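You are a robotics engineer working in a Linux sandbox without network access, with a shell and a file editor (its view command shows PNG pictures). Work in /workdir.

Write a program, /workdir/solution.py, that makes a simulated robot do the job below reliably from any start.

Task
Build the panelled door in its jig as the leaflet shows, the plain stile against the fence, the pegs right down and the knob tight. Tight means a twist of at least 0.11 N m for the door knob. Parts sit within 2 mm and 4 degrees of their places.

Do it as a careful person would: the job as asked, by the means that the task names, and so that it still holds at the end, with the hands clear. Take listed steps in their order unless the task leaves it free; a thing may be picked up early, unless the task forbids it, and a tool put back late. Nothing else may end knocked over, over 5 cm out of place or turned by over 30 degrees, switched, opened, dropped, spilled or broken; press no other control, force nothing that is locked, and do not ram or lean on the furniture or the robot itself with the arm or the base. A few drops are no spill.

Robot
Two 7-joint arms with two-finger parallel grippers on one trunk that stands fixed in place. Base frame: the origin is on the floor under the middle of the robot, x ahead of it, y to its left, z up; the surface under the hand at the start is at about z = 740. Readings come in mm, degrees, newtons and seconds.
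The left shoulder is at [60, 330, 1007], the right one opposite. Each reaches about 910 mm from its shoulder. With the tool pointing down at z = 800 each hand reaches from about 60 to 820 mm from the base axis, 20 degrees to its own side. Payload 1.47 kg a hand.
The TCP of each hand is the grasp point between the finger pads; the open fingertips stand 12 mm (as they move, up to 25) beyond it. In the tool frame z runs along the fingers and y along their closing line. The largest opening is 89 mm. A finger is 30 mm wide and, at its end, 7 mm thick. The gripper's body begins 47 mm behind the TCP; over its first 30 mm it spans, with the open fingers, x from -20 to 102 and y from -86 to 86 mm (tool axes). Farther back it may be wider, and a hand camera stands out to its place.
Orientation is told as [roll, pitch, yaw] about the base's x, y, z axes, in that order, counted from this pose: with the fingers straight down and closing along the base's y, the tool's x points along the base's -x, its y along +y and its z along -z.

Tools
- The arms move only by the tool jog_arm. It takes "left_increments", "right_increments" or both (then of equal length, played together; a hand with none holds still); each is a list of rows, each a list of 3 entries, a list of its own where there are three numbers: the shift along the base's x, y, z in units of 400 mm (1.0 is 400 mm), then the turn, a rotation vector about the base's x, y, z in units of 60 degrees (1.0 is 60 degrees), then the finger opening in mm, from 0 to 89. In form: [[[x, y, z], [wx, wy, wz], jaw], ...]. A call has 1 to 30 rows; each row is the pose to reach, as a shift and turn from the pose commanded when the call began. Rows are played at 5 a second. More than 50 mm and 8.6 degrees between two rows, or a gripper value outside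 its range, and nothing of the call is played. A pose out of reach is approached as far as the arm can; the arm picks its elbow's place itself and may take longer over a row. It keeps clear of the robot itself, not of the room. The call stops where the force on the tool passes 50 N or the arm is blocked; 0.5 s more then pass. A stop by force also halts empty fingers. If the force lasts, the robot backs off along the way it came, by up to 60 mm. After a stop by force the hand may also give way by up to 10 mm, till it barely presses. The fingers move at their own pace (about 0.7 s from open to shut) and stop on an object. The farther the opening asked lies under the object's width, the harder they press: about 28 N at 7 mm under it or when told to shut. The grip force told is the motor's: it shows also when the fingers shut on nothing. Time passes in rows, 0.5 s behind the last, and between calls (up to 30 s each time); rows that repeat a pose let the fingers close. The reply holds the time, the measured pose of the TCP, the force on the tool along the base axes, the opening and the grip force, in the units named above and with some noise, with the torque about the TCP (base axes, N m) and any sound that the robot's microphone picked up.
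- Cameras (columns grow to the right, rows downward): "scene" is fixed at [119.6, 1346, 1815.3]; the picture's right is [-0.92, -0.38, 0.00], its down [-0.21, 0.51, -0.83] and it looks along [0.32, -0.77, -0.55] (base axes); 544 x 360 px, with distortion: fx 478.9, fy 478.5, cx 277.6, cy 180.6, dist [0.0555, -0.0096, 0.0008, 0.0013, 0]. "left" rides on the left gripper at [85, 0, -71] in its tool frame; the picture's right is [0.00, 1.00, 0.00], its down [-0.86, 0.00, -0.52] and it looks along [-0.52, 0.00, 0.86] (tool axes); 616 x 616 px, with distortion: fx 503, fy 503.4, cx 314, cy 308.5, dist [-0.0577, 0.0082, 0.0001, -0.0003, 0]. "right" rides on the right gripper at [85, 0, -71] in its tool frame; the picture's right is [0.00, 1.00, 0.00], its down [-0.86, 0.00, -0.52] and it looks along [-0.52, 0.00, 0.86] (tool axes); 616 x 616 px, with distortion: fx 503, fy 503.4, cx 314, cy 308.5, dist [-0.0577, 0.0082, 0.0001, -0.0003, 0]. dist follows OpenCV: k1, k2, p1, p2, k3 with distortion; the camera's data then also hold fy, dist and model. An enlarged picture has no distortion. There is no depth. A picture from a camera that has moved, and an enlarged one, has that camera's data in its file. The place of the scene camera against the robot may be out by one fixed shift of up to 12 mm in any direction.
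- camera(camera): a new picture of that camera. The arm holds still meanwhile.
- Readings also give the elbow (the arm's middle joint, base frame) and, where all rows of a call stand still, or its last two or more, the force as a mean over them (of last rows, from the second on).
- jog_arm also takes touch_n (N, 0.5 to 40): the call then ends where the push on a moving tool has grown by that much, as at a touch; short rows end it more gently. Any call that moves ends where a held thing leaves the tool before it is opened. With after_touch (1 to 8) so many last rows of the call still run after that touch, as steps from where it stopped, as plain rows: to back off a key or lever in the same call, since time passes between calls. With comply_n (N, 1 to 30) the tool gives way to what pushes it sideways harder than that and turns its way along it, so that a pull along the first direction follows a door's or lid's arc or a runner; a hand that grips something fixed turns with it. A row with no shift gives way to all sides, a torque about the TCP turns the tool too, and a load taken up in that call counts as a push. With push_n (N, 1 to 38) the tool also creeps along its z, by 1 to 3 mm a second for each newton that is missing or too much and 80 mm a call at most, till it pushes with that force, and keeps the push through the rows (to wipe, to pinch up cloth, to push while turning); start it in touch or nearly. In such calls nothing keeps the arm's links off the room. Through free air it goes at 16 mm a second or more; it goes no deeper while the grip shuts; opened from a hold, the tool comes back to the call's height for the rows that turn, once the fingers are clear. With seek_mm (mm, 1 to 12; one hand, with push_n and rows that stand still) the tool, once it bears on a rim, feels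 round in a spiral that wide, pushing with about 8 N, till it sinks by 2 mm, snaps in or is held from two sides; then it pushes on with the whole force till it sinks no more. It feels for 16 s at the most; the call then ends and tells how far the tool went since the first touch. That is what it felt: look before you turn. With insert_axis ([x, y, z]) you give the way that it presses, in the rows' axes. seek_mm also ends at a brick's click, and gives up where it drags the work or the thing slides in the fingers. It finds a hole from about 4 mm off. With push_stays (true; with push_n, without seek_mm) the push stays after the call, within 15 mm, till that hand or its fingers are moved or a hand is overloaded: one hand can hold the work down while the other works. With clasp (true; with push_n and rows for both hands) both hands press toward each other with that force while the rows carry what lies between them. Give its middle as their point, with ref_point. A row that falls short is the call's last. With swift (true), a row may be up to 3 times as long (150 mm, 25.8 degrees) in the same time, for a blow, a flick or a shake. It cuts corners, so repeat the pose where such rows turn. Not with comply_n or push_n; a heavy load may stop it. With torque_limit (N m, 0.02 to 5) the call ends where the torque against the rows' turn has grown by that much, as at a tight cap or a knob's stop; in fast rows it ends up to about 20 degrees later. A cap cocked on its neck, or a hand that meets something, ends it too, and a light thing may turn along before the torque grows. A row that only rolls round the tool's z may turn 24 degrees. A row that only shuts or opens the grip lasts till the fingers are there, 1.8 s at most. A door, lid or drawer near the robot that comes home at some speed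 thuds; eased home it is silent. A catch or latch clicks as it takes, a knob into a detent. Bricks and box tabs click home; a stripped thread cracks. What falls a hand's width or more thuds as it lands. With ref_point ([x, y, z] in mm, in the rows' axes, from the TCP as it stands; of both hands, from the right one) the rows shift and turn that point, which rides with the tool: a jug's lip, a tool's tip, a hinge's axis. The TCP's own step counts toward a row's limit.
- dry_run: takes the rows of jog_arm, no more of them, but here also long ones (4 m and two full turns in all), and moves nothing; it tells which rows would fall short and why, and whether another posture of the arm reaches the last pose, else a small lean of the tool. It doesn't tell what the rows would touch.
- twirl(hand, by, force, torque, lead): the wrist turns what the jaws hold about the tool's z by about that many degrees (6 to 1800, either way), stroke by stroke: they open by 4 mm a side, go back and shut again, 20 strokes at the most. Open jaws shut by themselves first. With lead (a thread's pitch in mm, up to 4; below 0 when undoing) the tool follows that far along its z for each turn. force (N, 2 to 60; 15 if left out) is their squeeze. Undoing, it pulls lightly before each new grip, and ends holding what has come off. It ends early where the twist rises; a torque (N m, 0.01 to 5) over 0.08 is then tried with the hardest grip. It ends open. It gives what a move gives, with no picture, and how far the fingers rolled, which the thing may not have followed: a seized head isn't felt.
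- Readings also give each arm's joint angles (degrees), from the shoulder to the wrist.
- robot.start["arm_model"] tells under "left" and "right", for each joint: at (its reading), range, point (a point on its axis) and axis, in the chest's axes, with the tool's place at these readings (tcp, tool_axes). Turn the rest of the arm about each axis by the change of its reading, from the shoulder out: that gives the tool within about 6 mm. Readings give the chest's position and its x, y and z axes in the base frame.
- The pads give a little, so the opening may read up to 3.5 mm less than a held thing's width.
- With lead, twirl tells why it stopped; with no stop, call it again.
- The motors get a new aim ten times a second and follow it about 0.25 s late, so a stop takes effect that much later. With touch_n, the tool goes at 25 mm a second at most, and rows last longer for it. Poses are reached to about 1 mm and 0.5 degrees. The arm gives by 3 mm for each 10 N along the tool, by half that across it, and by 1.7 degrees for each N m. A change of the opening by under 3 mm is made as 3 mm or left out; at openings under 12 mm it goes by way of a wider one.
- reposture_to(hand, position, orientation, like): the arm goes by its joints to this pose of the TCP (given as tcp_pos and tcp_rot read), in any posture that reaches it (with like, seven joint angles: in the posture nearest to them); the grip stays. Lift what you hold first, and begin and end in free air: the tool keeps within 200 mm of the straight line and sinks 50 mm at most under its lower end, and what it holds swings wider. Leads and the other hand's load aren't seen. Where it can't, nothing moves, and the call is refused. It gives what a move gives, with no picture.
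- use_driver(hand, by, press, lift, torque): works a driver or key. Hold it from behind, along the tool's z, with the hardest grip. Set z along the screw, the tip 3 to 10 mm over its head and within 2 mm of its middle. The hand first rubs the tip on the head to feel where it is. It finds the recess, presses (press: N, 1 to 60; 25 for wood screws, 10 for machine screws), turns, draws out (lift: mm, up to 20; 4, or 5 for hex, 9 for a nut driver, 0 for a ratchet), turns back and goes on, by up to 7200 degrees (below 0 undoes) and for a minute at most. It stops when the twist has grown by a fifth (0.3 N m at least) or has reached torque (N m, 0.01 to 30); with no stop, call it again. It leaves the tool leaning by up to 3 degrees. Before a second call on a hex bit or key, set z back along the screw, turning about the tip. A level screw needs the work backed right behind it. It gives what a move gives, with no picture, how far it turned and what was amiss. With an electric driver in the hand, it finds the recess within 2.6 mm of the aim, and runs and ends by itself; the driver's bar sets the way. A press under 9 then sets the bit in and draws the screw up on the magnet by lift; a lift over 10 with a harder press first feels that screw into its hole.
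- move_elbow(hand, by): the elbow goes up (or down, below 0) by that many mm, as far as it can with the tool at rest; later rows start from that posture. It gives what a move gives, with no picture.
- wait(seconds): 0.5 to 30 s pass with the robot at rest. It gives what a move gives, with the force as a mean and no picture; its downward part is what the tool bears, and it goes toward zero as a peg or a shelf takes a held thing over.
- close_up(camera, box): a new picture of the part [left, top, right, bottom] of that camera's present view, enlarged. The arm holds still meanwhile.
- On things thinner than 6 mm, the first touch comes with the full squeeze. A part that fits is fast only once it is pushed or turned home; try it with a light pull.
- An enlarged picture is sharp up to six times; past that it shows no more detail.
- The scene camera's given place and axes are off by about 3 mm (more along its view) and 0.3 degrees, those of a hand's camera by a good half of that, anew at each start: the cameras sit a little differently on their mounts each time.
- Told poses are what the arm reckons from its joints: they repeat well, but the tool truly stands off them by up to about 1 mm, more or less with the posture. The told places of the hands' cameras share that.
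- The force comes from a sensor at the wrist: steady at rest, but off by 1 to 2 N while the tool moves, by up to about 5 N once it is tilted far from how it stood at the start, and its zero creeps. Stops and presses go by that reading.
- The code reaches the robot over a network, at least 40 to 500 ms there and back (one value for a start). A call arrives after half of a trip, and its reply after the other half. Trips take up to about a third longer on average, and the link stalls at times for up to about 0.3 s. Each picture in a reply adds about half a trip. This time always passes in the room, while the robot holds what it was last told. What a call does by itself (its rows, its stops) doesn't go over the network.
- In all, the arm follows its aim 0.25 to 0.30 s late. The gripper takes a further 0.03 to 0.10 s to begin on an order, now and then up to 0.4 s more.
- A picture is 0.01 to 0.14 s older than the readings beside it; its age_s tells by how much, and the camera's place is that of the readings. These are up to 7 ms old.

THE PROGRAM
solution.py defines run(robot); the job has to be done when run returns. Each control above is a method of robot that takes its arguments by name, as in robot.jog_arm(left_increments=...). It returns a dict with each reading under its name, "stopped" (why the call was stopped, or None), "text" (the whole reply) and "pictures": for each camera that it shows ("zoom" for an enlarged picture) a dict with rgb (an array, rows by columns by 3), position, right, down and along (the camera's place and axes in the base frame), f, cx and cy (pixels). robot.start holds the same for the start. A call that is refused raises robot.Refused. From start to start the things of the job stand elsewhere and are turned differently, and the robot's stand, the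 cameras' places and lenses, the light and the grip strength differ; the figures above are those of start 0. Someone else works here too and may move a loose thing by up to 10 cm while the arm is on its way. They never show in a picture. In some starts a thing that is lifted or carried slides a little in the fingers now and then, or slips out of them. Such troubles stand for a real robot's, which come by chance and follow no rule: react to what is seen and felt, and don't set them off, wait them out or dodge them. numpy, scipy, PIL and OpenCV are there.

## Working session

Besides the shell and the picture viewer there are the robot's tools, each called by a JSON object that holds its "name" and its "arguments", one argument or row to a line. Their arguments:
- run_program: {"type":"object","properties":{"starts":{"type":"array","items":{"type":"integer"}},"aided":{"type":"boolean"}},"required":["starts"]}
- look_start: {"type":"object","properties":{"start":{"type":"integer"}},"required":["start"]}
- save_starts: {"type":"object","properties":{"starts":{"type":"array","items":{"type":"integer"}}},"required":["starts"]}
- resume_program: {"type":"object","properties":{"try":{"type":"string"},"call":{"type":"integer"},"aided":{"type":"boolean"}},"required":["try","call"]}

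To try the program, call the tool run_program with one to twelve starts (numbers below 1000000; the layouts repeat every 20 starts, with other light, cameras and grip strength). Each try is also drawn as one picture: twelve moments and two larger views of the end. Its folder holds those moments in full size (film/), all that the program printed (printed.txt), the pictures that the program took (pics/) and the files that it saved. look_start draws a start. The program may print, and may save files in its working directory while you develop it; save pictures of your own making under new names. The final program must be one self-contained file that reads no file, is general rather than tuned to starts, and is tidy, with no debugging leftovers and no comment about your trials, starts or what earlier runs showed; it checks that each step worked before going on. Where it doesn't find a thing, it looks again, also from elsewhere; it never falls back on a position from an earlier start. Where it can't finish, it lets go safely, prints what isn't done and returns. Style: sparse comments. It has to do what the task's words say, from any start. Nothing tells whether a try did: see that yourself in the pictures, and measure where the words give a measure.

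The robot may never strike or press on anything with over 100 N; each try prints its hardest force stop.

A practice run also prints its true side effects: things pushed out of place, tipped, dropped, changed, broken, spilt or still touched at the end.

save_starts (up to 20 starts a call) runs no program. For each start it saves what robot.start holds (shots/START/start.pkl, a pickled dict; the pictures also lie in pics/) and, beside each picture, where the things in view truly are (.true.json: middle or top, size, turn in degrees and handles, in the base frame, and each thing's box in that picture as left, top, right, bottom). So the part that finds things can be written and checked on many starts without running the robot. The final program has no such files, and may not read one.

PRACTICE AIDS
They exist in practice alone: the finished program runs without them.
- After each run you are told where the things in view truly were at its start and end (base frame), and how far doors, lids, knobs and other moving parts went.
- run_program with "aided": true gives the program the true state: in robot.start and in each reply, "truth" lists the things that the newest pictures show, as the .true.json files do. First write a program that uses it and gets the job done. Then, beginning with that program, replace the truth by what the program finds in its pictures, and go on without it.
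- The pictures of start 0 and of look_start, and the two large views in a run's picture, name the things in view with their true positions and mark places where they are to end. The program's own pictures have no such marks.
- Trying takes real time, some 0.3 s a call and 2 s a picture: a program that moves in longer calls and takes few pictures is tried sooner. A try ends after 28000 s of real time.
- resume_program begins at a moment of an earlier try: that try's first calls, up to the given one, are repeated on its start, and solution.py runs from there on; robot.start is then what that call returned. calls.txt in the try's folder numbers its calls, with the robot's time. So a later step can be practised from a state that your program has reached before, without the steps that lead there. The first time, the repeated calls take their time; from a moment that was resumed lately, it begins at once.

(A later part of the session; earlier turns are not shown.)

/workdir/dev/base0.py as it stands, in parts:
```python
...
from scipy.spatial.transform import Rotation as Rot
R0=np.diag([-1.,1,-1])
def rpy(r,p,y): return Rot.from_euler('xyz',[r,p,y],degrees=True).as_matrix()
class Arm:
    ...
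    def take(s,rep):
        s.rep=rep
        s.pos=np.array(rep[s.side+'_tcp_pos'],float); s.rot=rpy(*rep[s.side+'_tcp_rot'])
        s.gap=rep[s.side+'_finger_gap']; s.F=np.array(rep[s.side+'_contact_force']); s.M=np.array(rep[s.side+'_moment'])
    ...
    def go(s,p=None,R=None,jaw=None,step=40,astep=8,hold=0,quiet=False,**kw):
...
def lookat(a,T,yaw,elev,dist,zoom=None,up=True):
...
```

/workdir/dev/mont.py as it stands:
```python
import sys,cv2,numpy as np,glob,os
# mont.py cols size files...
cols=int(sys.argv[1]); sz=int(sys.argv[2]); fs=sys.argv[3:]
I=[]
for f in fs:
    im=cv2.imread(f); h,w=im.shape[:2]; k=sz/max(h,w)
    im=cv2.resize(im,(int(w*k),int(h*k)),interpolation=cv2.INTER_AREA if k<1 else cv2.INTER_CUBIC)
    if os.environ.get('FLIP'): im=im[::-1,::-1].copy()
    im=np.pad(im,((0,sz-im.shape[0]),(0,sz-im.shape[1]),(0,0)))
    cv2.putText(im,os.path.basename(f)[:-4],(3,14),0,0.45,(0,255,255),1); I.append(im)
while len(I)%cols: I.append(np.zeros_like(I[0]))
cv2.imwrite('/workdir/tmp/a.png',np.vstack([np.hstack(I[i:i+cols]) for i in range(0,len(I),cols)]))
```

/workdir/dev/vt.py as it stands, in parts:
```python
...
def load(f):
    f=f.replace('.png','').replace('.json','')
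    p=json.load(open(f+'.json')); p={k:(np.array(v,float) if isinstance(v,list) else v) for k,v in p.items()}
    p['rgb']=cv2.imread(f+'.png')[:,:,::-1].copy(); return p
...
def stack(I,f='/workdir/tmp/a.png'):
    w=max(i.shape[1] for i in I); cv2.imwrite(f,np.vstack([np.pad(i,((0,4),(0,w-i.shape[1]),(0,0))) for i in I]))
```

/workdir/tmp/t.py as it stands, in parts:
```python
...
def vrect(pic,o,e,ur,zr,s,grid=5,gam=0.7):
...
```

View /workdir/tmp/a.png

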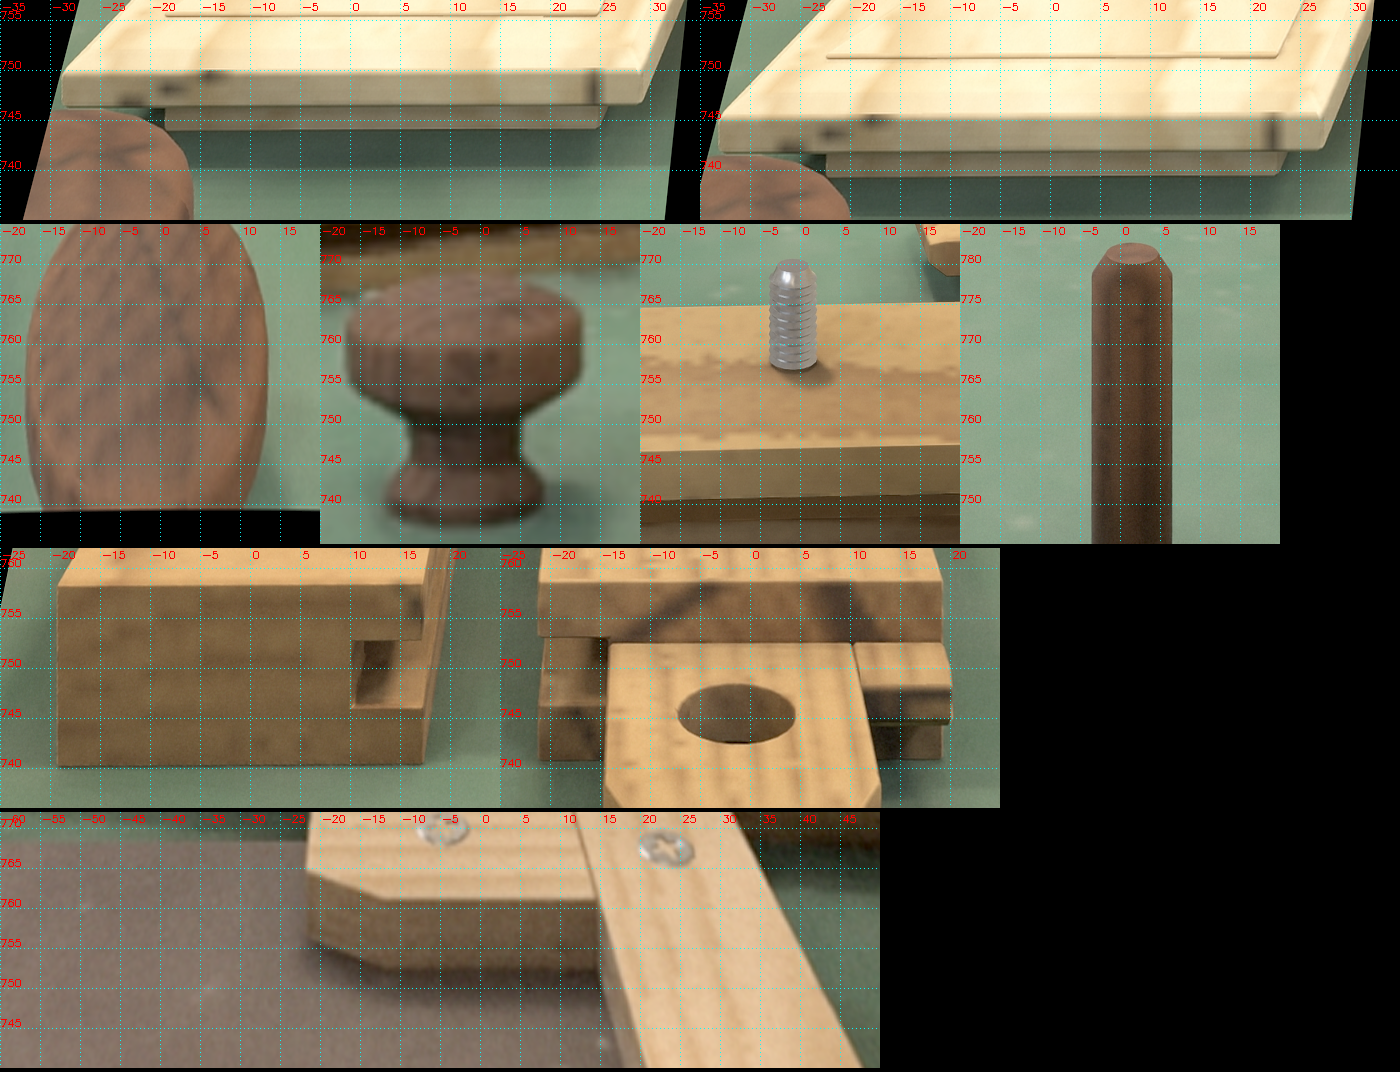

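```bash
cd /workdir; cat dev/base0.py - > solution.py <<'E'
def tr(rep,name):
    return [(t['centre'],t['yaw'],t['tilt']) for t in rep.get('truth',[]) if t['name']==name]
def run(robot):
    R=Arm(robot,'right'); L=Arm(robot,'left')
    R.go([400,-400,1000],rpy(0,0,-60))
    L.go([450,0,850],rpy(0,0,90),jaw=0)
    for i in range(4): L.go(L.cp+[0.3,0,0])
    for i in range(3): L.go(L.cp+[0,0.3,0],Rot.from_euler('z',0.2,degrees=True).as_matrix()@L.cR)
    for i in range(2): L.go(hold=5)
    print(robot.wait(seconds=2)['text'])
    L.go([450,0,790],rpy(0,0,90))
    rep=L.go([450,0,765],touch_n=3,step=3); print(rep['text'][:200])
    L.go(hold=2); L.go(L.cp+[0,0,-1],hold=2); L.go(L.cp+[0,0,-1],hold=2); L.go(L.cp+[0,0,5],hold=2)
    L.go([450,0,850]); L.go([528,200,850],rpy(0,0,172),jaw=52)
    L.go([528,200,766],touch_n=5)
    robot.camera(camera='left')
    rep=L.go(jaw=25,hold=2); print(rep['text'][:100])
    robot.camera(camera='left')
    L.go([528,200,810],hold=3)
    rep=L.go([490,0,810],rpy(0,0,90),hold=3)
    rep=robot.camera(camera='left'); print(tr(rep,'plain stile'))
    L.go([490,0,784]); rep=L.go([490,0,770],touch_n=2,step=2); print(rep['text'][:200])
    L.go(hold=3)
    L.go(L.cp+[0,0,0.5],hold=3)
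    L.go(L.cp+[33,0,0],touch_n=6,step=4)
    rep=robot.camera(camera='left'); print(tr(rep,'plain stile'))
    L.go(jaw=44,hold=1); L.go(L.cp+[0,0,60]);L.go([450,0,830],rpy(0,0,0),jaw=89)
    L.go([470,0,768]); rep=L.go([520,0,768],touch_n=8,step=4); print(rep['text'][:200]); L.go(hold=3)
    rep=robot.camera(camera='left'); print(tr(rep,'plain stile'))
    L.go(L.cp+[-10,0,0]); L.go(L.cp+[0,0,100])
    rep=robot.camera(camera='left'); print(tr(rep,'plain stile'))
E
```

```text
(no output)
```

{"name": "run_program", "arguments": {
  "starts": [8],
  "aided": true
}}

```text
start 8: the program ran to its end; ended at 77 s after 43 calls; force stops 0; side effects: none; picture: runs/006_start8/film.png
truly, at the start (base frame, mm): plain stile middle [528.0, 200.0, 749.0], turned 172.0 degrees; knob stile middle [393.0, -207.0, 755.0], turned 178.0 degrees; muntin middle [368.0, -501.0, 749.0], turned 156.0 degrees; door rail middle [501.0, 278.0, 749.0], turned 88.0 degrees; door panel middle [474.0, 414.0, 748.0], turned -36.0 degrees; door rail middle [503.0, -280.0, 749.0], turned -94.0 degrees; door panel middle [499.0, -355.0, 748.0], turned 0.0 degrees; walnut peg middle [313.0, 454.0, 760.0], turned 109.0 degrees; walnut peg middle [330.0, 370.0, 764.0], turned -90.0 degrees; walnut peg middle [330.0, 330.0, 764.0], turned -90.0 degrees; walnut peg middle [330.0, 290.0, 764.0], turned -90.0 degrees; door knob middle [365.0, -365.0, 754.0], turned 123.0 degrees; leaflet middle [775.0, 47.0, 873.0], turned -90.0 degrees
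truly, at the end (base frame, mm): plain stile middle [504.0, 115.0, 766.0], turned 131.0 degrees; knob stile middle [393.0, -207.0, 755.0], turned 178.0 degrees; muntin middle [368.0, -501.0, 749.0], turned 156.0 degrees; door rail middle [501.0, 278.0, 749.0], turned 88.0 degrees; door panel middle [474.0, 414.0, 748.0], turned -36.0 degrees; door rail middle [503.0, -280.0, 749.0], turned -94.0 degrees; door panel middle [499.0, -355.0, 748.0], turned 0.0 degrees; walnut peg middle [313.0, 454.0, 760.0], turned 109.0 degrees; walnut peg middle [330.0, 330.0, 764.0], turned -90.0 degrees; walnut peg middle [330.0, 290.0, 764.0], turned -90.0 degrees; door knob middle [365.0, -365.0, 754.0], turned 123.0 degrees; leaflet middle [775.0, 47.0, 873.0], turned -90.0 degrees
.   0. 770.] at [ 4.900e+02 -3.000e-01  7.775e+02] [-0.2, 0.0, 116.0] F [0.1 0.3 0.6] M [ 0.    0.03 -0.01] gap 25.7 0.0 stop stopped in row 6 (left hand): the force on the tool changed by as much as was asked; the commanded pose now lies on the row's line, as far along as the tool got t 51.8
t: 51.8
left_tcp_pos: [490.0, -0.3, 777.5]
left_tcp_rot: [-0.2, 0.0, 116.0]
left_contact_force: [0.1, 0.3, 0.6]
left_moment: [0.0, 0.03, -0.01]
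left_finger_gap: 25.7
left_gripper_force: 0.0
left_joint
left -> [ 4.900e+02 -3.000e-01  7.775e+02] at [ 4.901e+02 -3.000e-01  7.775e+02] [-0.3, 0.0, 116.0] F [0.  0.  0.4] M [0.   0.01 0.  ] gap 25.7 0.2 stop None t 53.5
left -> [ 4.90e+02 -3.00e-01  7.78e+02] at [ 4.901e+02 -3.000e-01  7.775e+02] [-0.3, 0.0, 116.0] F [0.  0.  0.3] M [0. 0. 0.] gap 25.7 0.1 stop None t 55.3
left -> [ 5.23e+02 -3.00e-01  7.78e+02] at [ 5.228e+02 -1.000e-01  7.774e+02] [-0.3, 0.0, 116.0] F [0.  0.  0.2] M [0.01 0.   0.  ] gap 25.7 0.1 stop None t 58.1
[([504.0, 114.0, 766.0], 130.0, 5)]
left -> [ 5.23e+02 -3.00e-01  7.78e+02] at [5.222e+02 3.000e-01 7.768e+02] [-0.1, 0.0, 115.9] F [-2.2 -0.3 -1. ] M [-0.03  0.08 -0.02] gap 43.1 0.0 stop None t 60.2
left -> [ 5.23e+02 -3.00e-01  8.38e+02] at [5.228e+02 2.000e-01 8.380e+02] [-0.3, 0.1, 116.0] F [0.  0.3 0.1] M [-0.04  0.    0.  ] gap 43.7 0.0 stop None t 61.7
left -> [450.   0. 830.] at [4.497e+02 6.000e-01 8.297e+02] [-0.2, -0.1, 0.0] F [0.2 0.5 0. ] M [-0.05  0.03 -0.01] gap 88.7 0.0 stop None t 65.7
left -> [470.   0. 768.] at [ 4.702e+02 -4.000e-01  7.674e+02] [-0.2, -0.1, -0.1] F [ 0.4 -0.3  0.3] M [0.03 0.04 0.01] gap 88.7 0.2 stop None t 67.0
left -> [520.   0. 768.] at [ 5.197e+02 -1.000e-01  7.679e+02] [-0.2, -0.1, -0.1] F [-0.2 -0.2  0.1] M [ 0.03 -0.03  0.  ] gap 88.7 0.1 stop None t 70.6
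t: 70.6
left_tcp_pos: [519.7, -0.1, 767.9]
left_tcp_rot: [-0.2, -0.1, -0.1]
left_contact_force: [-0.2, -0.2, 0.1]
left_moment: [0.03, -0.03, 0.0]
left_finger_gap: 88.7
left_gripper_force: 0.1
left_joi
left -> [520.   0. 768.] at [5.196e+02 1.000e-01 7.679e+02] [-0.2, -0.1, -0.1] F [-0.2 -0.2  0.1] M [ 0.03 -0.03  0.  ] gap 88.7 0.0 stop None t 72.4
[([504.0, 115.0, 766.0], 131.0, 5)]
left -> [510.   0. 768.] at [5.094e+02 4.000e-01 7.671e+02] [-0.2, -0.1, -0.1] F [-0.3  0.7 -0.4] M [-0.09 -0.03  0.  ] gap 88.7 0.0 stop None t 74.1
left -> [510.   0. 868.] at [509.4   0.9 867.2] [-0.2, -0.1, 0.0] F [-0.1  0.3 -0.2] M [-0.03 -0.01 -0.01] gap 88.7 0.1 stop None t 75.7
[([504.0, 115.0, 766.0], 131.0, 5)]
```

```bash
cd /workdir; sed -i 's/^R0=np.diag/np.set_printoptions(suppress=True,linewidth=200)\nR0=np.diag/' dev/base0.py; grep -v '^left_\|^right_\|^chest\|^t:' runs/006_start8/printed.txt | head -32 | cut -c1-330
```

```text
right -> [ 400. -400. 1000.] at [ 399.8 -399.  1000.3] [0.2, 0.1, -60.1] F [0.  0.3 0.1] M [-0.05  0.01 -0.01] gap 88.7 0.0 stop None t 3.2
left -> [450.   0. 850.] at [4.503e+02 4.000e-01 8.497e+02] [0.2, -0.4, 90.4] F [ 0.1  0.2 -0.2] M [-0.03  0.02  0.  ] gap 0.0 19.7 stop None t 6.6
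left -> [450.3   0.  850. ] at [450.6   0.  849.9] [0.2, -0.3, 90.1] F [ 0.  -0.1 -0.1] M [0.01 0.   0.  ] gap 0.0 19.8 stop None t 7.7
left -> [450.6   0.  850. ] at [4.506e+02 1.000e-01 8.498e+02] [0.2, -0.3, 90.2] F [ 0.  -0.1 -0.1] M [0.02 0.   0.  ] gap 0.0 19.6 stop None t 8.8
left -> [450.9   0.  850. ] at [4.506e+02 1.000e-01 8.498e+02] [0.2, -0.3, 90.1] F [0. 0. 0.] M [ 0.01 -0.01  0.  ] gap 0.0 20.4 stop None t 10.0
left -> [451.2   0.  850. ] at [4.506e+02 1.000e-01 8.498e+02] [0.2, -0.3, 90.2] F [ 0.   0.1 -0.1] M [0. 0. 0.] gap 0.0 19.5 stop None t 11.1
left -> [4.512e+02 3.000e-01 8.500e+02] at [4.506e+02 1.000e-01 8.498e+02] [0.1, -0.3, 90.2] F [ 0.  -0.2  0. ] M [0.04 0.01 0.  ] gap 0.0 19.7 stop None t 12.3
left -> [4.512e+02 6.000e-01 8.500e+02] at [451.1   1.2 849.6] [0.2, -0.3, 90.2] F [ 0.  -0.1  0. ] M [0.02 0.   0.  ] gap 0.0 19.6 stop None t 13.4
left -> [451.2   0.9 850. ] at [451.    1.2 849.7] [-0.3, 0.0, 90.7] F [0.2 0.  0. ] M [0.   0.03 0.  ] gap 0.0 19.6 stop None t 14.5
left -> [451.2   0.9 850. ] at [451.    1.1 849.7] [-0.3, 0.0, 90.7] F [ 0.   0.  -0.1] M [0. 0. 0.] gap 0.0 19.1 stop None t 16.7
left -> [451.2   0.9 850. ] at [450.9   1.1 849.6] [-0.3, 0.0, 90.7] F [ 0.2 -0.1  0. ] M [0.02 0.02 0.  ] gap 0.0 20.1 stop None t 18.8
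left -> [450.   0. 790.] at [4.501e+02 6.000e-01 7.907e+02] [0.0, -0.1, 90.2] F [-0.1 -0.2  0.3] M [ 0.02 -0.03  0.01] gap 0.0 20.1 stop None t 23.1
left -> [450.   0. 765.] at [ 4.499e+02 -2.000e-01  7.766e+02] [0.0, -0.1, 90.1] F [0.1 0.  0.6] M [0.   0.02 0.  ] gap 0.0 19.9 stop stopped in row 7 (left hand): the force on the tool changed by as much as was asked; the commanded pose now lies on the row's line, as far along as the tool got t 25.4
left -> [ 4.499e+02 -2.000e-01  7.766e+02] at [ 4.499e+02 -2.000e-01  7.766e+02] [0.0, -0.1, 90.1] F [0.  0.  0.4] M [0.01 0.   0.  ] gap 0.0 19.5 stop None t 27.0
left -> [ 4.499e+02 -2.000e-01  7.756e+02] at [ 4.500e+02 -3.000e-01  7.765e+02] [0.0, 0.0, 90.1] F [-0.6  0.5  2.8] M [0.01 0.01 0.01] gap 0.0 19.7 stop None t 28.5
left -> [ 4.499e+02 -2.000e-01  7.746e+02] at [ 4.500e+02 -3.000e-01  7.765e+02] [0.0, 0.0, 90.1] F [-1.6  1.3  5. ] M [0.02 0.04 0.  ] gap 0.0 19.7 stop None t 30.1
left -> [ 4.499e+02 -2.000e-01  7.796e+02] at [ 4.502e+02 -4.000e-01  7.795e+02] [0.0, -0.1, 90.1] F [0.4 0.  0.2] M [0.   0.06 0.  ] gap 0.0 19.8 stop None t 31.6
left -> [450.   0. 850.] at [4.492e+02 4.000e-01 8.495e+02] [-0.1, 0.0, 90.1] F [-0.2 -0.1  0.2] M [ 0.01 -0.01  0.  ] gap 0.0 19.3 stop None t 32.9
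left -> [528. 200. 850.] at [527.7 200.1 849.9] [0.2, 0.0, 172.0] F [ 0.1 -0.3  0.3] M [ 0.03  0.02 -0.01] gap 51.5 0.0 stop None t 36.1
left -> [528. 200. 766.] at [528.2 200.6 765.7] [0.1, 0.0, 171.8] F [ 0.2  0.1 -0.1] M [-0.01  0.02 -0.01] gap 51.5 0.1 stop None t 40.4
left -> [528. 200. 766.] at [527.9 200.5 765.9] [0.1, 0.1, 171.8] F [-0.2  0.   0. ] M [ 0.   -0.07  0.  ] gap 36.0 28.2 stop None t 42.9
left -> [528. 200. 810.] at [527.9 201.  809.4] [0.2, 0.0, 171.8] F [-0.1  0.1 -1.1] M [ 0.   -0.02  0.  ] gap 36.0 27.7 stop None t 45.5
left -> [490.   0. 810.] at [501.9  63.1 809.6] [-0.3, -0.1, 115.8] F [-0.1 -0.2  0.1] M [ 0.02 -0.01  0.  ] gap 25.7 0.0 stop stopped in row 8 (left hand): the held thing left the tool; the commanded pose is now the measured one t 47.8
[([504.0, 114.0, 766.0], 130.0, 5)]
left -> [490.   0. 784.] at [ 4.907e+02 -1.000e-01  7.833e+02] [-0.4, -0.1, 116.0] F [0.3 0.3 0.3] M [-0.02  0.03  0.02] gap 25.7 0.0 stop None t 49.8
left -> [490.   0. 770.] at [ 4.900e+02 -3.000e-01  7.775e+02] [-0.2, 0.0, 116.0] F [0.1 0.3 0.6] M [ 0.    0.03 -0.01] gap 25.7 0.0 stop stopped in row 6 (left hand): the force on the tool changed by as much as was asked; the commanded pose now lies on the row's line, as far along as the tool got t 51.8
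left -> [ 4.900e+02 -3.000e-01  7.775e+02] at [ 4.901e+02 -3.000e-01  7.775e+02] [-0.3, 0.0, 116.0] F [0.  0.  0.4] M [0.   0.01 0.  ] gap 25.7 0.2 stop None t 53.5
left -> [ 4.90e+02 -3.00e-01  7.78e+02] at [ 4.901e+02 -3.000e-01  7.775e+02] [-0.3, 0.0, 116.0] F [0.  0.  0.3] M [0. 0. 0.] gap 25.7 0.1 stop None t 55.3
left -> [ 5.23e+02 -3.00e-01  7.78e+02] at [ 5.228e+02 -1.000e-01  7.774e+02] [-0.3, 0.0, 116.0] F [0.  0.  0.2] M [0.01 0.   0.  ] gap 25.7 0.1 stop None t 58.1
[([504.0, 114.0, 766.0], 130.0, 5)]
left -> [ 5.23e+02 -3.00e-01  7.78e+02] at [5.222e+02 3.000e-01 7.768e+02] [-0.1, 0.0, 115.9] F [-2.2 -0.3 -1. ] M [-0.03  0.08 -0.02] gap 43.1 0.0 stop None t 60.2
left -> [ 5.23e+02 -3.00e-01  8.38e+02] at [5.228e+02 2.000e-01 8.380e+02] [-0.3, 0.1, 116.0] F [0.  0.3 0.1] M [-0.04  0.    0.  ] gap 43.7 0.0 stop None t 61.7
```

```bash
cd /workdir; cat dev/base0.py - > solution.py <<'E'
def run(robot):
    R=Arm(robot,'right'); L=Arm(robot,'left')
    R.go([400,-400,1000],rpy(0,0,-60),quiet=True)
    def err(tag):
        print(tag,(L.pos-L.cp).round(1),Rot.from_matrix(L.rot@L.cR.T).as_rotvec(degrees=True).round(1))
    def mount():
        p=robot.camera(camera='left')['pictures']['left']; Rt=L.rot@R0
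        print('mount',(Rt.T@(p['position']-L.pos)).round(2),(Rt.T@p['along']).round(4),(Rt.T@p['right']).round(4),L.rep['left_joint angles'])
    L.go([450,0,830],rpy(0,0,90),quiet=True); err('arr'); mount()
    for kw in ({},{'touch_n':8},{'comply_n':30}):
        for i in range(5):
            L.go(L.cp+[3,0,0],quiet=True,**kw); err(str(kw))
        for i in range(3):
            L.go(L.cp+[0,0.3,0],quiet=True,**kw); err(' small')
    for i in range(4):
        rep=robot.jog_arm(left_increments=[[[0,0,3/400],[0,0,0],89],[[0,0,0],[0,0,0],89]]); L.take(rep); err('dither')
    L.go([560,100,830],rpy(0,0,200),quiet=True); err('arr'); mount()
    for i in range(4):
        L.go(L.cp+[3,0,0],quiet=True); err('p')
    L.go([450,60,900],rpy(0,0,180),jaw=40,quiet=True); mount()
    lookat(R,[450,60,905],90-180+0,10,200) if 0 else None
    R.go([420,-330,1000],rpy(0,0,-180),quiet=True)
    R.go([420,-200,950],rpy(0,-45,-270),quiet=False)
    R.go([450,-90,925],rpy(0,-55,-270),quiet=False)
    L.go([450,60,900],rpy(0,0,90),quiet=True)
    robot.camera(camera='right')
    L.go([450,100,900],rpy(0,0,180),quiet=True)
    robot.camera(camera='right')
E
```

```text
(no output)
```

{"name": "run_program", "arguments": {
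  "starts": [8]
}}

```text
start 8: the program ran to its end; ended at 72 s after 46 calls; force stops 0; side effects: none; picture: runs/007_start8/film.png
truly, at the start (base frame, mm): plain stile middle [528.0, 200.0, 749.0], turned 172.0 degrees; knob stile middle [393.0, -207.0, 755.0], turned 178.0 degrees; muntin middle [368.0, -501.0, 749.0], turned 156.0 degrees; door rail middle [501.0, 278.0, 749.0], turned 88.0 degrees; door panel middle [474.0, 414.0, 748.0], turned -36.0 degrees; door rail middle [503.0, -280.0, 749.0], turned -94.0 degrees; door panel middle [499.0, -355.0, 748.0], turned 0.0 degrees; walnut peg middle [313.0, 454.0, 760.0], turned 109.0 degrees; walnut peg middle [330.0, 370.0, 764.0], turned -90.0 degrees; walnut peg middle [330.0, 330.0, 764.0], turned -90.0 degrees; walnut peg middle [330.0, 290.0, 764.0], turned -90.0 degrees; door knob middle [365.0, -365.0, 754.0], turned 123.0 degrees; leaflet middle [775.0, 47.0, 873.0], turned -90.0 degrees
truly, at the end (base frame, mm): plain stile middle [528.0, 200.0, 749.0], turned 172.0 degrees; knob stile middle [393.0, -207.0, 755.0], turned 178.0 degrees; muntin middle [368.0, -501.0, 749.0], turned 156.0 degrees; door rail middle [501.0, 278.0, 749.0], turned 88.0 degrees; door panel middle [474.0, 414.0, 748.0], turned -36.0 degrees; door rail middle [503.0, -280.0, 749.0], turned -94.0 degrees; door panel middle [499.0, -355.0, 748.0], turned 0.0 degrees; walnut peg middle [313.0, 454.0, 760.0], turned 109.0 degrees; walnut peg middle [330.0, 370.0, 764.0], turned -90.0 degrees; walnut peg middle [330.0, 330.0, 764.0], turned -90.0 degrees; walnut peg middle [330.0, 290.0, 764.0], turned -90.0 degrees; door knob middle [365.0, -365.0, 754.0], turned 123.0 degrees; leaflet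 middle [775.0, 47.0, 873.0], turned -90.0 degrees
arr [0.4 0.8 0.3] [-0.  -0.1 -0.1]
mount [ 84.6    0.33 -70.3 ] [-0.5176  0.0001  0.8556] [-0.0013  1.     -0.0008] [81.0, 24.4, -43.4, 117.1, 22.7, 46.9, -65.8]
{} [0.1 0.8 0.3] [ 0.1 -0.1 -0.1]
{} [0.  0.9 0.2] [ 0.1 -0.1 -0.1]
{} [-0.3  1.   0.5] [ 0.1 -0.1 -0.1]
{} [0.  1.  0.3] [ 0.1 -0.1 -0.1]
{} [0.6 0.  0.4] [-0.  -0.1 -0.1]
 small [ 0.4 -0.1  0.3] [ 0.1 -0.1 -0.1]
 small [ 0.4 -0.4  0.3] [ 0.1 -0.1 -0.1]
 small [-0.7 -0.2  0.2] [ 0.1 -0.1 -0.1]
{'touch_n': 8} [ 0.  -0.1  0.3] [ 0.1 -0.1 -0.1]
{'touch_n': 8} [0.  0.4 0.2] [ 0.1 -0.1 -0.1]
{'touch_n': 8} [-0.7 -0.1  0.5] [-0.  -0.1 -0.1]
{'touch_n': 8} [-0.5 -0.6  0.5] [-0.  -0.1 -0.1]
{'touch_n': 8} [ 0.   0.3 -0.1] [ 0.1 -0.1 -0.1]
 small [0.1 0.  0.1] [ 0.1 -0.1 -0.1]
 small [ 0.1 -0.3  0.1] [ 0.1 -0.1 -0.1]
 small [ 0.1 -0.6  0.1] [ 0.1 -0.1 -0.1]
{'comply_n': 30} [ 0.2 -0.4  0.1] [-0.  -0.1 -0.1]
{'comply_n': 30} [-0.2 -0.1  0.4] [ 0.1 -0.1 -0.1]
{'comply_n': 30} [ 0.  -0.2  0.3] [ 0.1 -0.1 -0.1]
{'comply_n': 30} [-0.4  0.1  0.2] [-0.  -0.1 -0.1]
{'comply_n': 30} [-0.1 -0.2  0.2] [ 0.1 -0.1 -0.1]
 small [-0.2 -0.5  0.2] [ 0.1 -0.1 -0.1]
 small [ 0.5 -0.1  0.4] [ 0.1 -0.1 -0.1]
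 small [-0.4  0.1  0.4] [ 0.1 -0.1 -0.1]
dither [ 0.1 -0.1  0.4] [ 0.1 -0.1 -0.1]
dither [-0.2  0.1  0.5] [ 0.1 -0.1 -0.1]
dither [-0.1  0.3  0.5] [ 0.1 -0.1 -0.1]
dither [ 0.3  0.  -0.3] [ 0.1 -0.1 -0.1]
arr [ 0.4  0.3 -0.2] [-0.1  0.1  0.1]
mount [ 84.23  -0.21 -70.65] [-0.518  -0.0032  0.8554] [-0.0042  1.0001  0.0013] [74.6, 41.9, -59.5, 105.3, 42.5, 58.5, 17.4]
p [-0.4  0.   0.2] [-0.   0.1 -0.1]
p [-0.1 -0.1  0. ] [-0.   0.1 -0.1]
p [-0.1 -0.2  0.4] [-0.   0.1 -0.1]
p [-0.2 -0.2  0.2] [-0.   0.1 -0.1]
mount [ 85.1   0.  -71.4] [-0.5205 -0.0021  0.8539] [-0.0015  1.      0.0016] [107.6, 21.6, -78.0, 121.3, 25.7, 56.8, 15.5]
right -> [ 420. -200.  950.] at [ 419.5 -199.8  950. ] [0.2, -45.1, 89.7] F [-1.4 -0.5 -0.6] M [ 0.06 -0.13 -0.15] gap 88.7 0.0 stop None t 62.4
right -> [450. -90. 925.] at [449.5 -89.7 925.5] [0.1, -54.8, 89.9] F [-1.9 -0.3 -0.5] M [ 0.06 -0.15 -0.26] gap 88.7 0.1 stop None t 63.9
```

```bash
cd /workdir; ls runs/007_start8/pics/*right.png; cat > tmp/t2.py <<'E'
exec(open('tmp/t.py').read().split("d='runs")[0])
F=sorted(glob.glob('runs/007_start8/pics/*right.png'))
a=vrect(load(F[-2]),[450,45],[1,0],(-90,90),(865,1000),4,10,0.5)
b=vrect(load(F[-1]),[450,75],[1,0],(-50,130),(865,1000),4,10,0.5)
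stack([np.hstack([a,b])])
E
python3 tmp/t2.py
```

```text
runs/007_start8/pics/000_right.png
runs/007_start8/pics/055_right.png
runs/007_start8/pics/058_right.png
```

View /workdir/tmp/a.png

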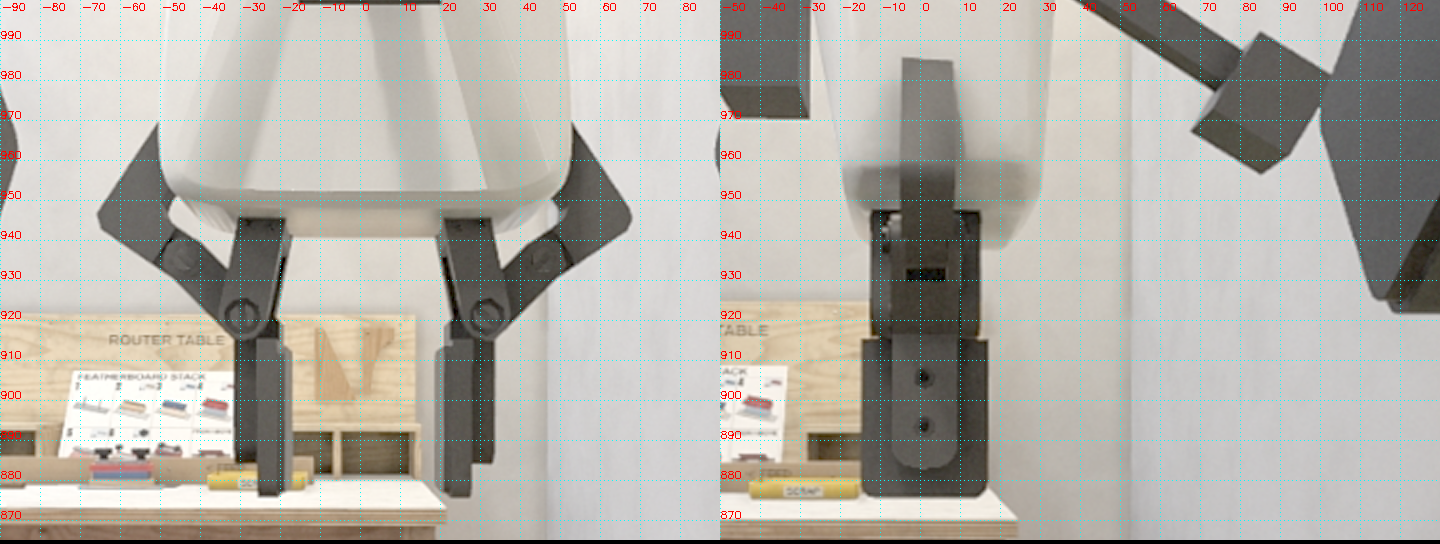

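```bash
cd /workdir; cat > dev/s0_head.py <<'E'
"""Builds the panelled door in its jig, in the leaflet's order.

Lengths are in mm, angles in degrees. A hand's frame has its origin at the TCP, x away from its
camera, y along the closing line and z up the fingers. A part's frame has its origin in the
middle of its underside, x along it, and its groove (if it has just one) toward -y.
"""
import itertools

import cv2
import numpy as np
from scipy.ndimage import gaussian_filter1d
from scipy.spatial.transform import Rotation

TABLE = 740.0
UP = np.array([0.0, 0.0, 1.0])


class Trouble(Exception):
    """A step went wrong in a way that a fresh look and another try may mend."""


class GiveUp(Exception):
    """The job cannot be finished."""


def vec(*values):
    return np.array(values, float)


def unit(v):
    return v / (np.linalg.norm(v, axis=-1, keepdims=True) + 1e-9)


def wrap(angle, period=360.0):
    return (angle + period / 2) % period - period / 2


def turn(yaw=0.0, pitch=0.0, roll=0.0):
    return Rotation.from_euler('xyz', [roll, pitch, yaw], degrees=True).as_matrix()


def spin(rotvec):
    return Rotation.from_rotvec(rotvec, degrees=True).as_matrix()


def rotvec(matrix):
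    return Rotation.from_matrix(matrix).as_rotvec(degrees=True)


class Pose:
    def __init__(self, p=(0, 0, 0), R=None):
        self.p = np.array(p, float)
        self.R = np.eye(3) if R is None else np.array(R, float)

    def __call__(self, points):
        return np.asarray(points, float) @ self.R.T + self.p

    def __mul__(self, other):
        return Pose(self(other.p), self.R @ other.R)

    def inv(self):
        return Pose(-self.p @ self.R, self.R.T)

    def local(self, points):
        return (np.asarray(points, float) - self.p) @ self.R

    def shifted(self, d):
        return Pose(self.p + d, self.R)

    def raised(self, dz):
        return self.shifted(dz * UP)

    def at_height(self, z):
        return self.raised(z - self.p[2])

    @property
    def yaw(self):
        return float(np.degrees(np.arctan2(-self.R[0, 1], self.R[1, 1])))

    @property
    def tilt(self):
        return float(np.degrees(np.arccos(np.clip(self.R[2, 2], -1, 1))))

    def __repr__(self):
        return '(%.1f, %.1f, %.1f | yaw %.1f, tilt %.1f)' % (*self.p, self.yaw, self.tilt)


def flat(x, y, z, yaw=0.0):
    return Pose((x, y, z), turn(yaw))


E
cat > dev/s3_arm.py <<'E'
# ---------------------------------------------------------------- arms

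OPEN = 89.0
LENS = vec(-85.0, 0.0, 70.6)
LENS_TILT = 31.2
WRIST_RANGE = (225.0, 630.0)


def tip_depth(gap):
    """How far the fingertips stand beyond the TCP; they swing on 55 mm links."""
    return np.sqrt(55.0 ** 2 - (35.5 - (OPEN - gap) / 2) ** 2) - 29.9


class Hand:
    def __init__(self, robot, side):
        self.robot, self.side = robot, side
        self.sign = 1 if side == 'left' else -1
        chest = Pose(robot.start['chest position'], np.array(robot.start['chest axes']).T)
        self.shoulder = chest(robot.start['arm_model'][side]['point'][0])
        self.read(robot.start)
        self.aim, self.jaw = self.pose, OPEN

    def read(self, reply):
        key = self.side + '_'
        self.pose = Pose(reply[key + 'tcp_pos'], turn(*reply[key + 'tcp_rot'][::-1]))
        self.force = np.array(reply[key + 'contact_force'])
        self.moment = np.array(reply[key + 'moment'])
        self.gap = reply[key + 'finger_gap']
        self.squeeze = reply[key + 'gripper_force']
        self.joints = reply[key + 'joint angles']
        self.reply = reply

    def stretch(self, pose):
        """The distance from shoulder to wrist, and the last joint's angle counted from its end."""
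        axis = pose.R[:, 2]
        d = pose.p + 247 * axis - self.shoulder
        out = unit(d - (d @ axis) * axis)
        roll = np.degrees(np.arctan2(np.cross(out, pose.R[:, 0]) @ axis, out @ pose.R[:, 0]))
        return np.linalg.norm(d - 76 * out), (roll + 15 * self.sign) % 360

    def strain(self, *poses):
        """0 where the poses are easy to take one after the other, inf where they are not possible."""
        worst, last = 0.0, None
        for pose in poses:
            reach, roll = self.stretch(pose)
            if not WRIST_RANGE[0] < reach < WRIST_RANGE[1] or not 25 < roll < 335:
                return np.inf
            if last is not None and abs(roll - last) > 180:
                return np.inf
            last = roll
            worst = max(worst, max(reach - 590, 290 - reach, 0) / 40 + max(abs(roll - 180) - 115, 0) / 40)
        return worst

    def play(self, rows, **options):
        """Plays (pose, jaw) rows; returns why they were stopped, or None."""
        for i in range(0, len(rows), 20):
            part = rows[i:i + 20]
            steps = [[((pose.p - self.aim.p) / 400).tolist(), (rotvec(pose.R @ self.aim.R.T) / 60).tolist(),
                      float(np.clip(jaw, 0, OPEN))] for pose, jaw in part]
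            self.read(self.robot.jog_arm(**{self.side + '_increments': steps}, **options))
            self.aim, self.jaw = part[-1]
            stopped = self.reply['stopped']
            miss = self.pose.p - self.aim.p
            slew = rotvec(self.pose.R @ self.aim.R.T)
            loaded = np.linalg.norm(self.force) > 3
            if not stopped and (np.linalg.norm(miss) > 3 + 0.4 * np.linalg.norm(self.force)
                                or np.linalg.norm(slew) > 2.5):
                stopped = 'fell short'
            if stopped:
                self.aim = self.pose
                return stopped
            if not loaded:
                # The commanded pose is not told; keep its estimate near what is measured.
                self.aim = Pose(self.aim.p + 0.35 * miss, spin(0.35 * slew) @ self.aim.R)
        return None

    def between(self, start, goal, step, long_way=False):
        """Poses from start to goal; with long_way the yaw keeps off the last joint's end."""
        swing = wrap(goal.yaw - start.yaw)
        if long_way:
            now = 180 + self.sign * self.joints[6] if start is self.aim else self.stretch(start)[1]
            bearing = [np.degrees(np.arctan2(*(q.p - self.shoulder)[1::-1])) for q in (start, goal)]
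            guess = self.stretch(goal)[1] - now + wrap(bearing[1] - bearing[0])
            swing = guess + wrap(swing - guess)
        lean = turn(-start.yaw) @ start.R
        change = rotvec(turn(-goal.yaw) @ goal.R @ lean.T)
        angle = np.hypot(swing, np.linalg.norm(change))
        count = int(max(np.linalg.norm(goal.p - start.p) / step, angle / min(7.5, 1.5 + step / 4))) + 1
        return [Pose(start.p + f * (goal.p - start.p), turn(start.yaw + f * swing) @ spin(f * change) @ lean)
                for f in np.arange(1, count + 1) / count]

    def line(self, goal, step=40.0, jaw=None, hold=0, **options):
        jaw = self.jaw if jaw is None else jaw
        poses = self.between(self.aim, goal, step) + [goal] * hold
        return self.play([(pose, jaw) for pose in poses], **options)

    def route(self, stations, step):
        poses, last = [], self.aim
        for station in stations:
            poses += self.between(last, station, step, long_way=True)
            last = station
        return poses

    def reposture(self, goal):
        bearing = np.degrees(np.arctan2(*(goal.p - self.shoulder)[1::-1]))
        like = [-self.sign * bearing + 20, 10, -15, 110, 0, 75, self.sign * (self.stretch(goal)[1] - 180)]
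        angles = Rotation.from_matrix(goal.R).as_euler('xyz', degrees=True)
        try:
            self.read(self.robot.reposture_to(hand=self.side, position=goal.p.tolist(),
                                              orientation=angles.tolist(), like=[float(a) for a in like]))
        except self.robot.Refused:
            return False
        self.aim = self.pose
        return np.linalg.norm(self.pose.p - goal.p) < 5


def eye_pose(target, yaw, slant, distance):
    """The hand pose whose camera looks at target, slant degrees off the vertical."""
    R = turn(yaw, LENS_TILT - slant)
    along = turn(yaw, -slant) @ -UP
    return Pose(target - distance * along - R @ LENS, R)


E
cat dev/s0_head.py dev/s3_arm.py - > solution.py <<'E'
import pickle
def run(robot):
    np.set_printoptions(suppress=True,precision=1)
    H={s:Hand(robot,s) for s in ('left','right')}; out=[]
    def shot(h,tag):
        rep=robot.camera(camera=h.side); out.append(dict(tag=tag,side=h.side,pic=rep['pictures'][h.side],p=h.pose.p,R=h.pose.R,gap=h.gap,truth=rep.get('truth')))
    def go(h,g):
        st=h.play([(q,OPEN) for q in h.route([h.aim.at_height(max(h.aim.p[2],min(g.p[2],1100))),g],45)+[g]])
        print(h.side,g,'str',np.array(h.stretch(g)),'roll',180+h.sign*h.joints[6],h.joints,st)
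        if st: print('rep',h.reposture(g),h.joints)
    for s in ('left','right'):
        h=H[s]; go(h,eye_pose(vec(590,480*h.sign,TABLE),180,0,540)); shot(h,'outer')
    for s in ('left','right'):
        h=H[s]; go(h,eye_pose(vec(590,170*h.sign,TABLE),180,0,540)); shot(h,'inner')
        go(h,eye_pose(vec(480,340*h.sign,TABLE),180-60*h.sign,8,340)); shot(h,'mid')
        go(h,eye_pose(vec(560,20*h.sign,TABLE),180,0,390)); shot(h,'jig')
        go(h,eye_pose(vec(480,500*h.sign,TABLE),180,15,420))
    pickle.dump(out,open('survey.pkl','wb'))
E
```

```text
(no output)
```

{"name": "run_program", "arguments": {
  "starts": [0],
  "aided": true
}}

```text
start 0: the program ran to its end; ended at 41 s after 20 calls; force stops 0; side effects: none; picture: runs/008_start0/film.png
truly, at the start (base frame, mm): plain stile middle [640.0, 216.0, 749.0], turned -7.0 degrees; knob stile middle [631.0, -198.0, 755.0], turned 2.0 degrees; muntin middle [703.0, -523.0, 749.0], turned -157.0 degrees; door rail middle [685.0, 285.0, 749.0], turned 90.0 degrees; door panel middle [749.0, 373.0, 748.0], turned 8.0 degrees; door rail middle [710.0, -272.0, 749.0], turned -81.0 degrees; door panel middle [813.0, -363.0, 748.0], turned -179.0 degrees; walnut peg middle [620.0, 382.0, 760.0], turned 33.0 degrees; walnut peg middle [530.0, 370.0, 764.0], turned -90.0 degrees; walnut peg middle [530.0, 330.0, 764.0], turned -90.0 degrees; walnut peg middle [530.0, 290.0, 764.0], turned -90.0 degrees; door knob middle [493.0, -260.0, 754.0], turned 19.0 degrees
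truly, at the end (base frame, mm): plain stile middle [640.0, 216.0, 749.0], turned -7.0 degrees; knob stile middle [631.0, -198.0, 755.0], turned 2.0 degrees; muntin middle [703.0, -523.0, 749.0], turned -157.0 degrees; door rail middle [685.0, 285.0, 749.0], turned 90.0 degrees; door panel middle [749.0, 373.0, 748.0], turned 8.0 degrees; door rail middle [710.0, -272.0, 749.0], turned -81.0 degrees; door panel middle [813.0, -363.0, 748.0], turned -179.0 degrees; walnut peg middle [620.0, 382.0, 760.0], turned 33.0 degrees; walnut peg middle [530.0, 370.0, 764.0], turned -90.0 degrees; walnut peg middle [530.0, 330.0, 764.0], turned -90.0 degrees; walnut peg middle [530.0, 290.0, 764.0], turned -90.0 degrees; door knob middle [493.0, -260.0, 754.0], turned 19.0 degrees
left (553.9, 480.0, 1175.6 | yaw 180.0, tilt 31.2) str [474.9 178.6] roll 166.6 [24.9, -18.5, -38.0, 109.1, -4.4, 55.1, -13.4] None
right (553.9, -480.0, 1175.6 | yaw 180.0, tilt 31.2) str [474.9 181.4] roll 191.8 [29.3, -19.8, -41.4, 109.2, -6.9, 55.1, -11.8] None
left (553.9, 170.0, 1175.6 | yaw 180.0, tilt 31.2) str [477.6 212.4] roll 208.2 [29.9, -13.1, -6.7, 107.8, -15.6, 57.2, 28.2] None
left (478.5, 342.6, 978.3 | yaw 120.0, tilt 23.2) str [359.7 129.9] roll 114.3 [44.6, -26.3, -51.2, 136.0, 0.9, 51.4, -65.7] None
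left (523.9, 20.0, 1025.6 | yaw 180.0, tilt 31.2) str [435.5 232.3] roll 237.8 [29.9, -0.9, 9.3, 117.8, -29.5, 41.7, 57.8] None
left (526.8, 500.0, 1054.2 | yaw 180.0, tilt 16.2) str [446.1 174.8] roll 161.2 [20.4, -10.9, -39.7, 116.3, -1.8, 56.9, -18.8] None
right (553.9, -170.0, 1175.6 | yaw 180.0, tilt 31.2) str [477.8 147.6] roll 150.8 [33.0, -13.1, -9.3, 107.7, -16.8, 57.4, 29.2] None
right (478.5, -342.6, 978.3 | yaw -120.0, tilt 23.2) str [359.8 230.1] roll 242.0 [49.3, -29.7, -55.1, 136.3, -4.1, 51.0, -62.0] None
right (523.9, -20.0, 1025.6 | yaw 180.0, tilt 31.2) str [435.7 127.6] roll 122.4 [34.6, -0.9, 4.6, 117.6, -29.2, 42.0, 57.6] None
right (526.8, -500.0, 1054.2 | yaw 180.0, tilt 16.2) str [446.1 185.2] roll 197.6 [25.6, -11.9, -44.3, 116.3, -3.6, 57.0, -17.6] None
```

```bash
cd /workdir; ls runs/008*; cd runs/008*/pics; python3 /workdir/dev/mont.py 4 330 $(ls *.png | grep -v ^000)
```

```text
calls.txt
film
film.png
pics
printed.txt
solution.py
survey.pkl
```

View /workdir/tmp/a.png

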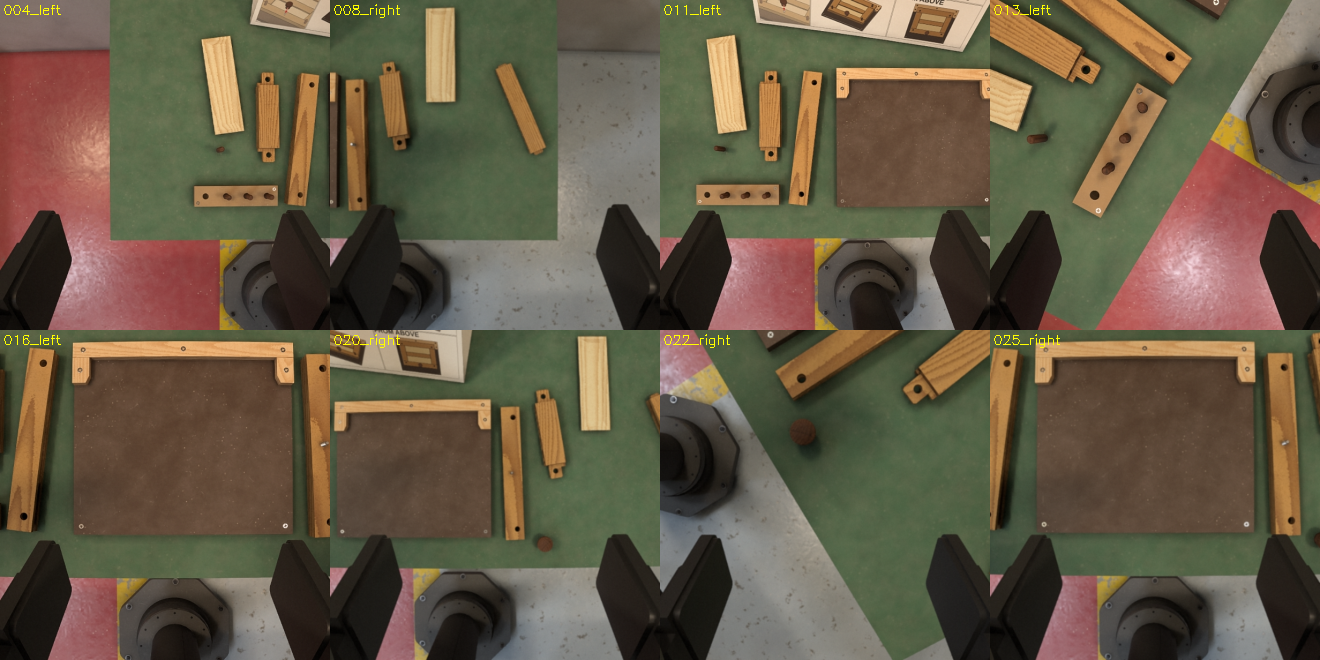

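```bash
cd /workdir; sed -i "s/^        print(h.side,g,'str'.*/        if st: print(h.side,g,h.joints,st)/" solution.py
```

```text
(no output)
```

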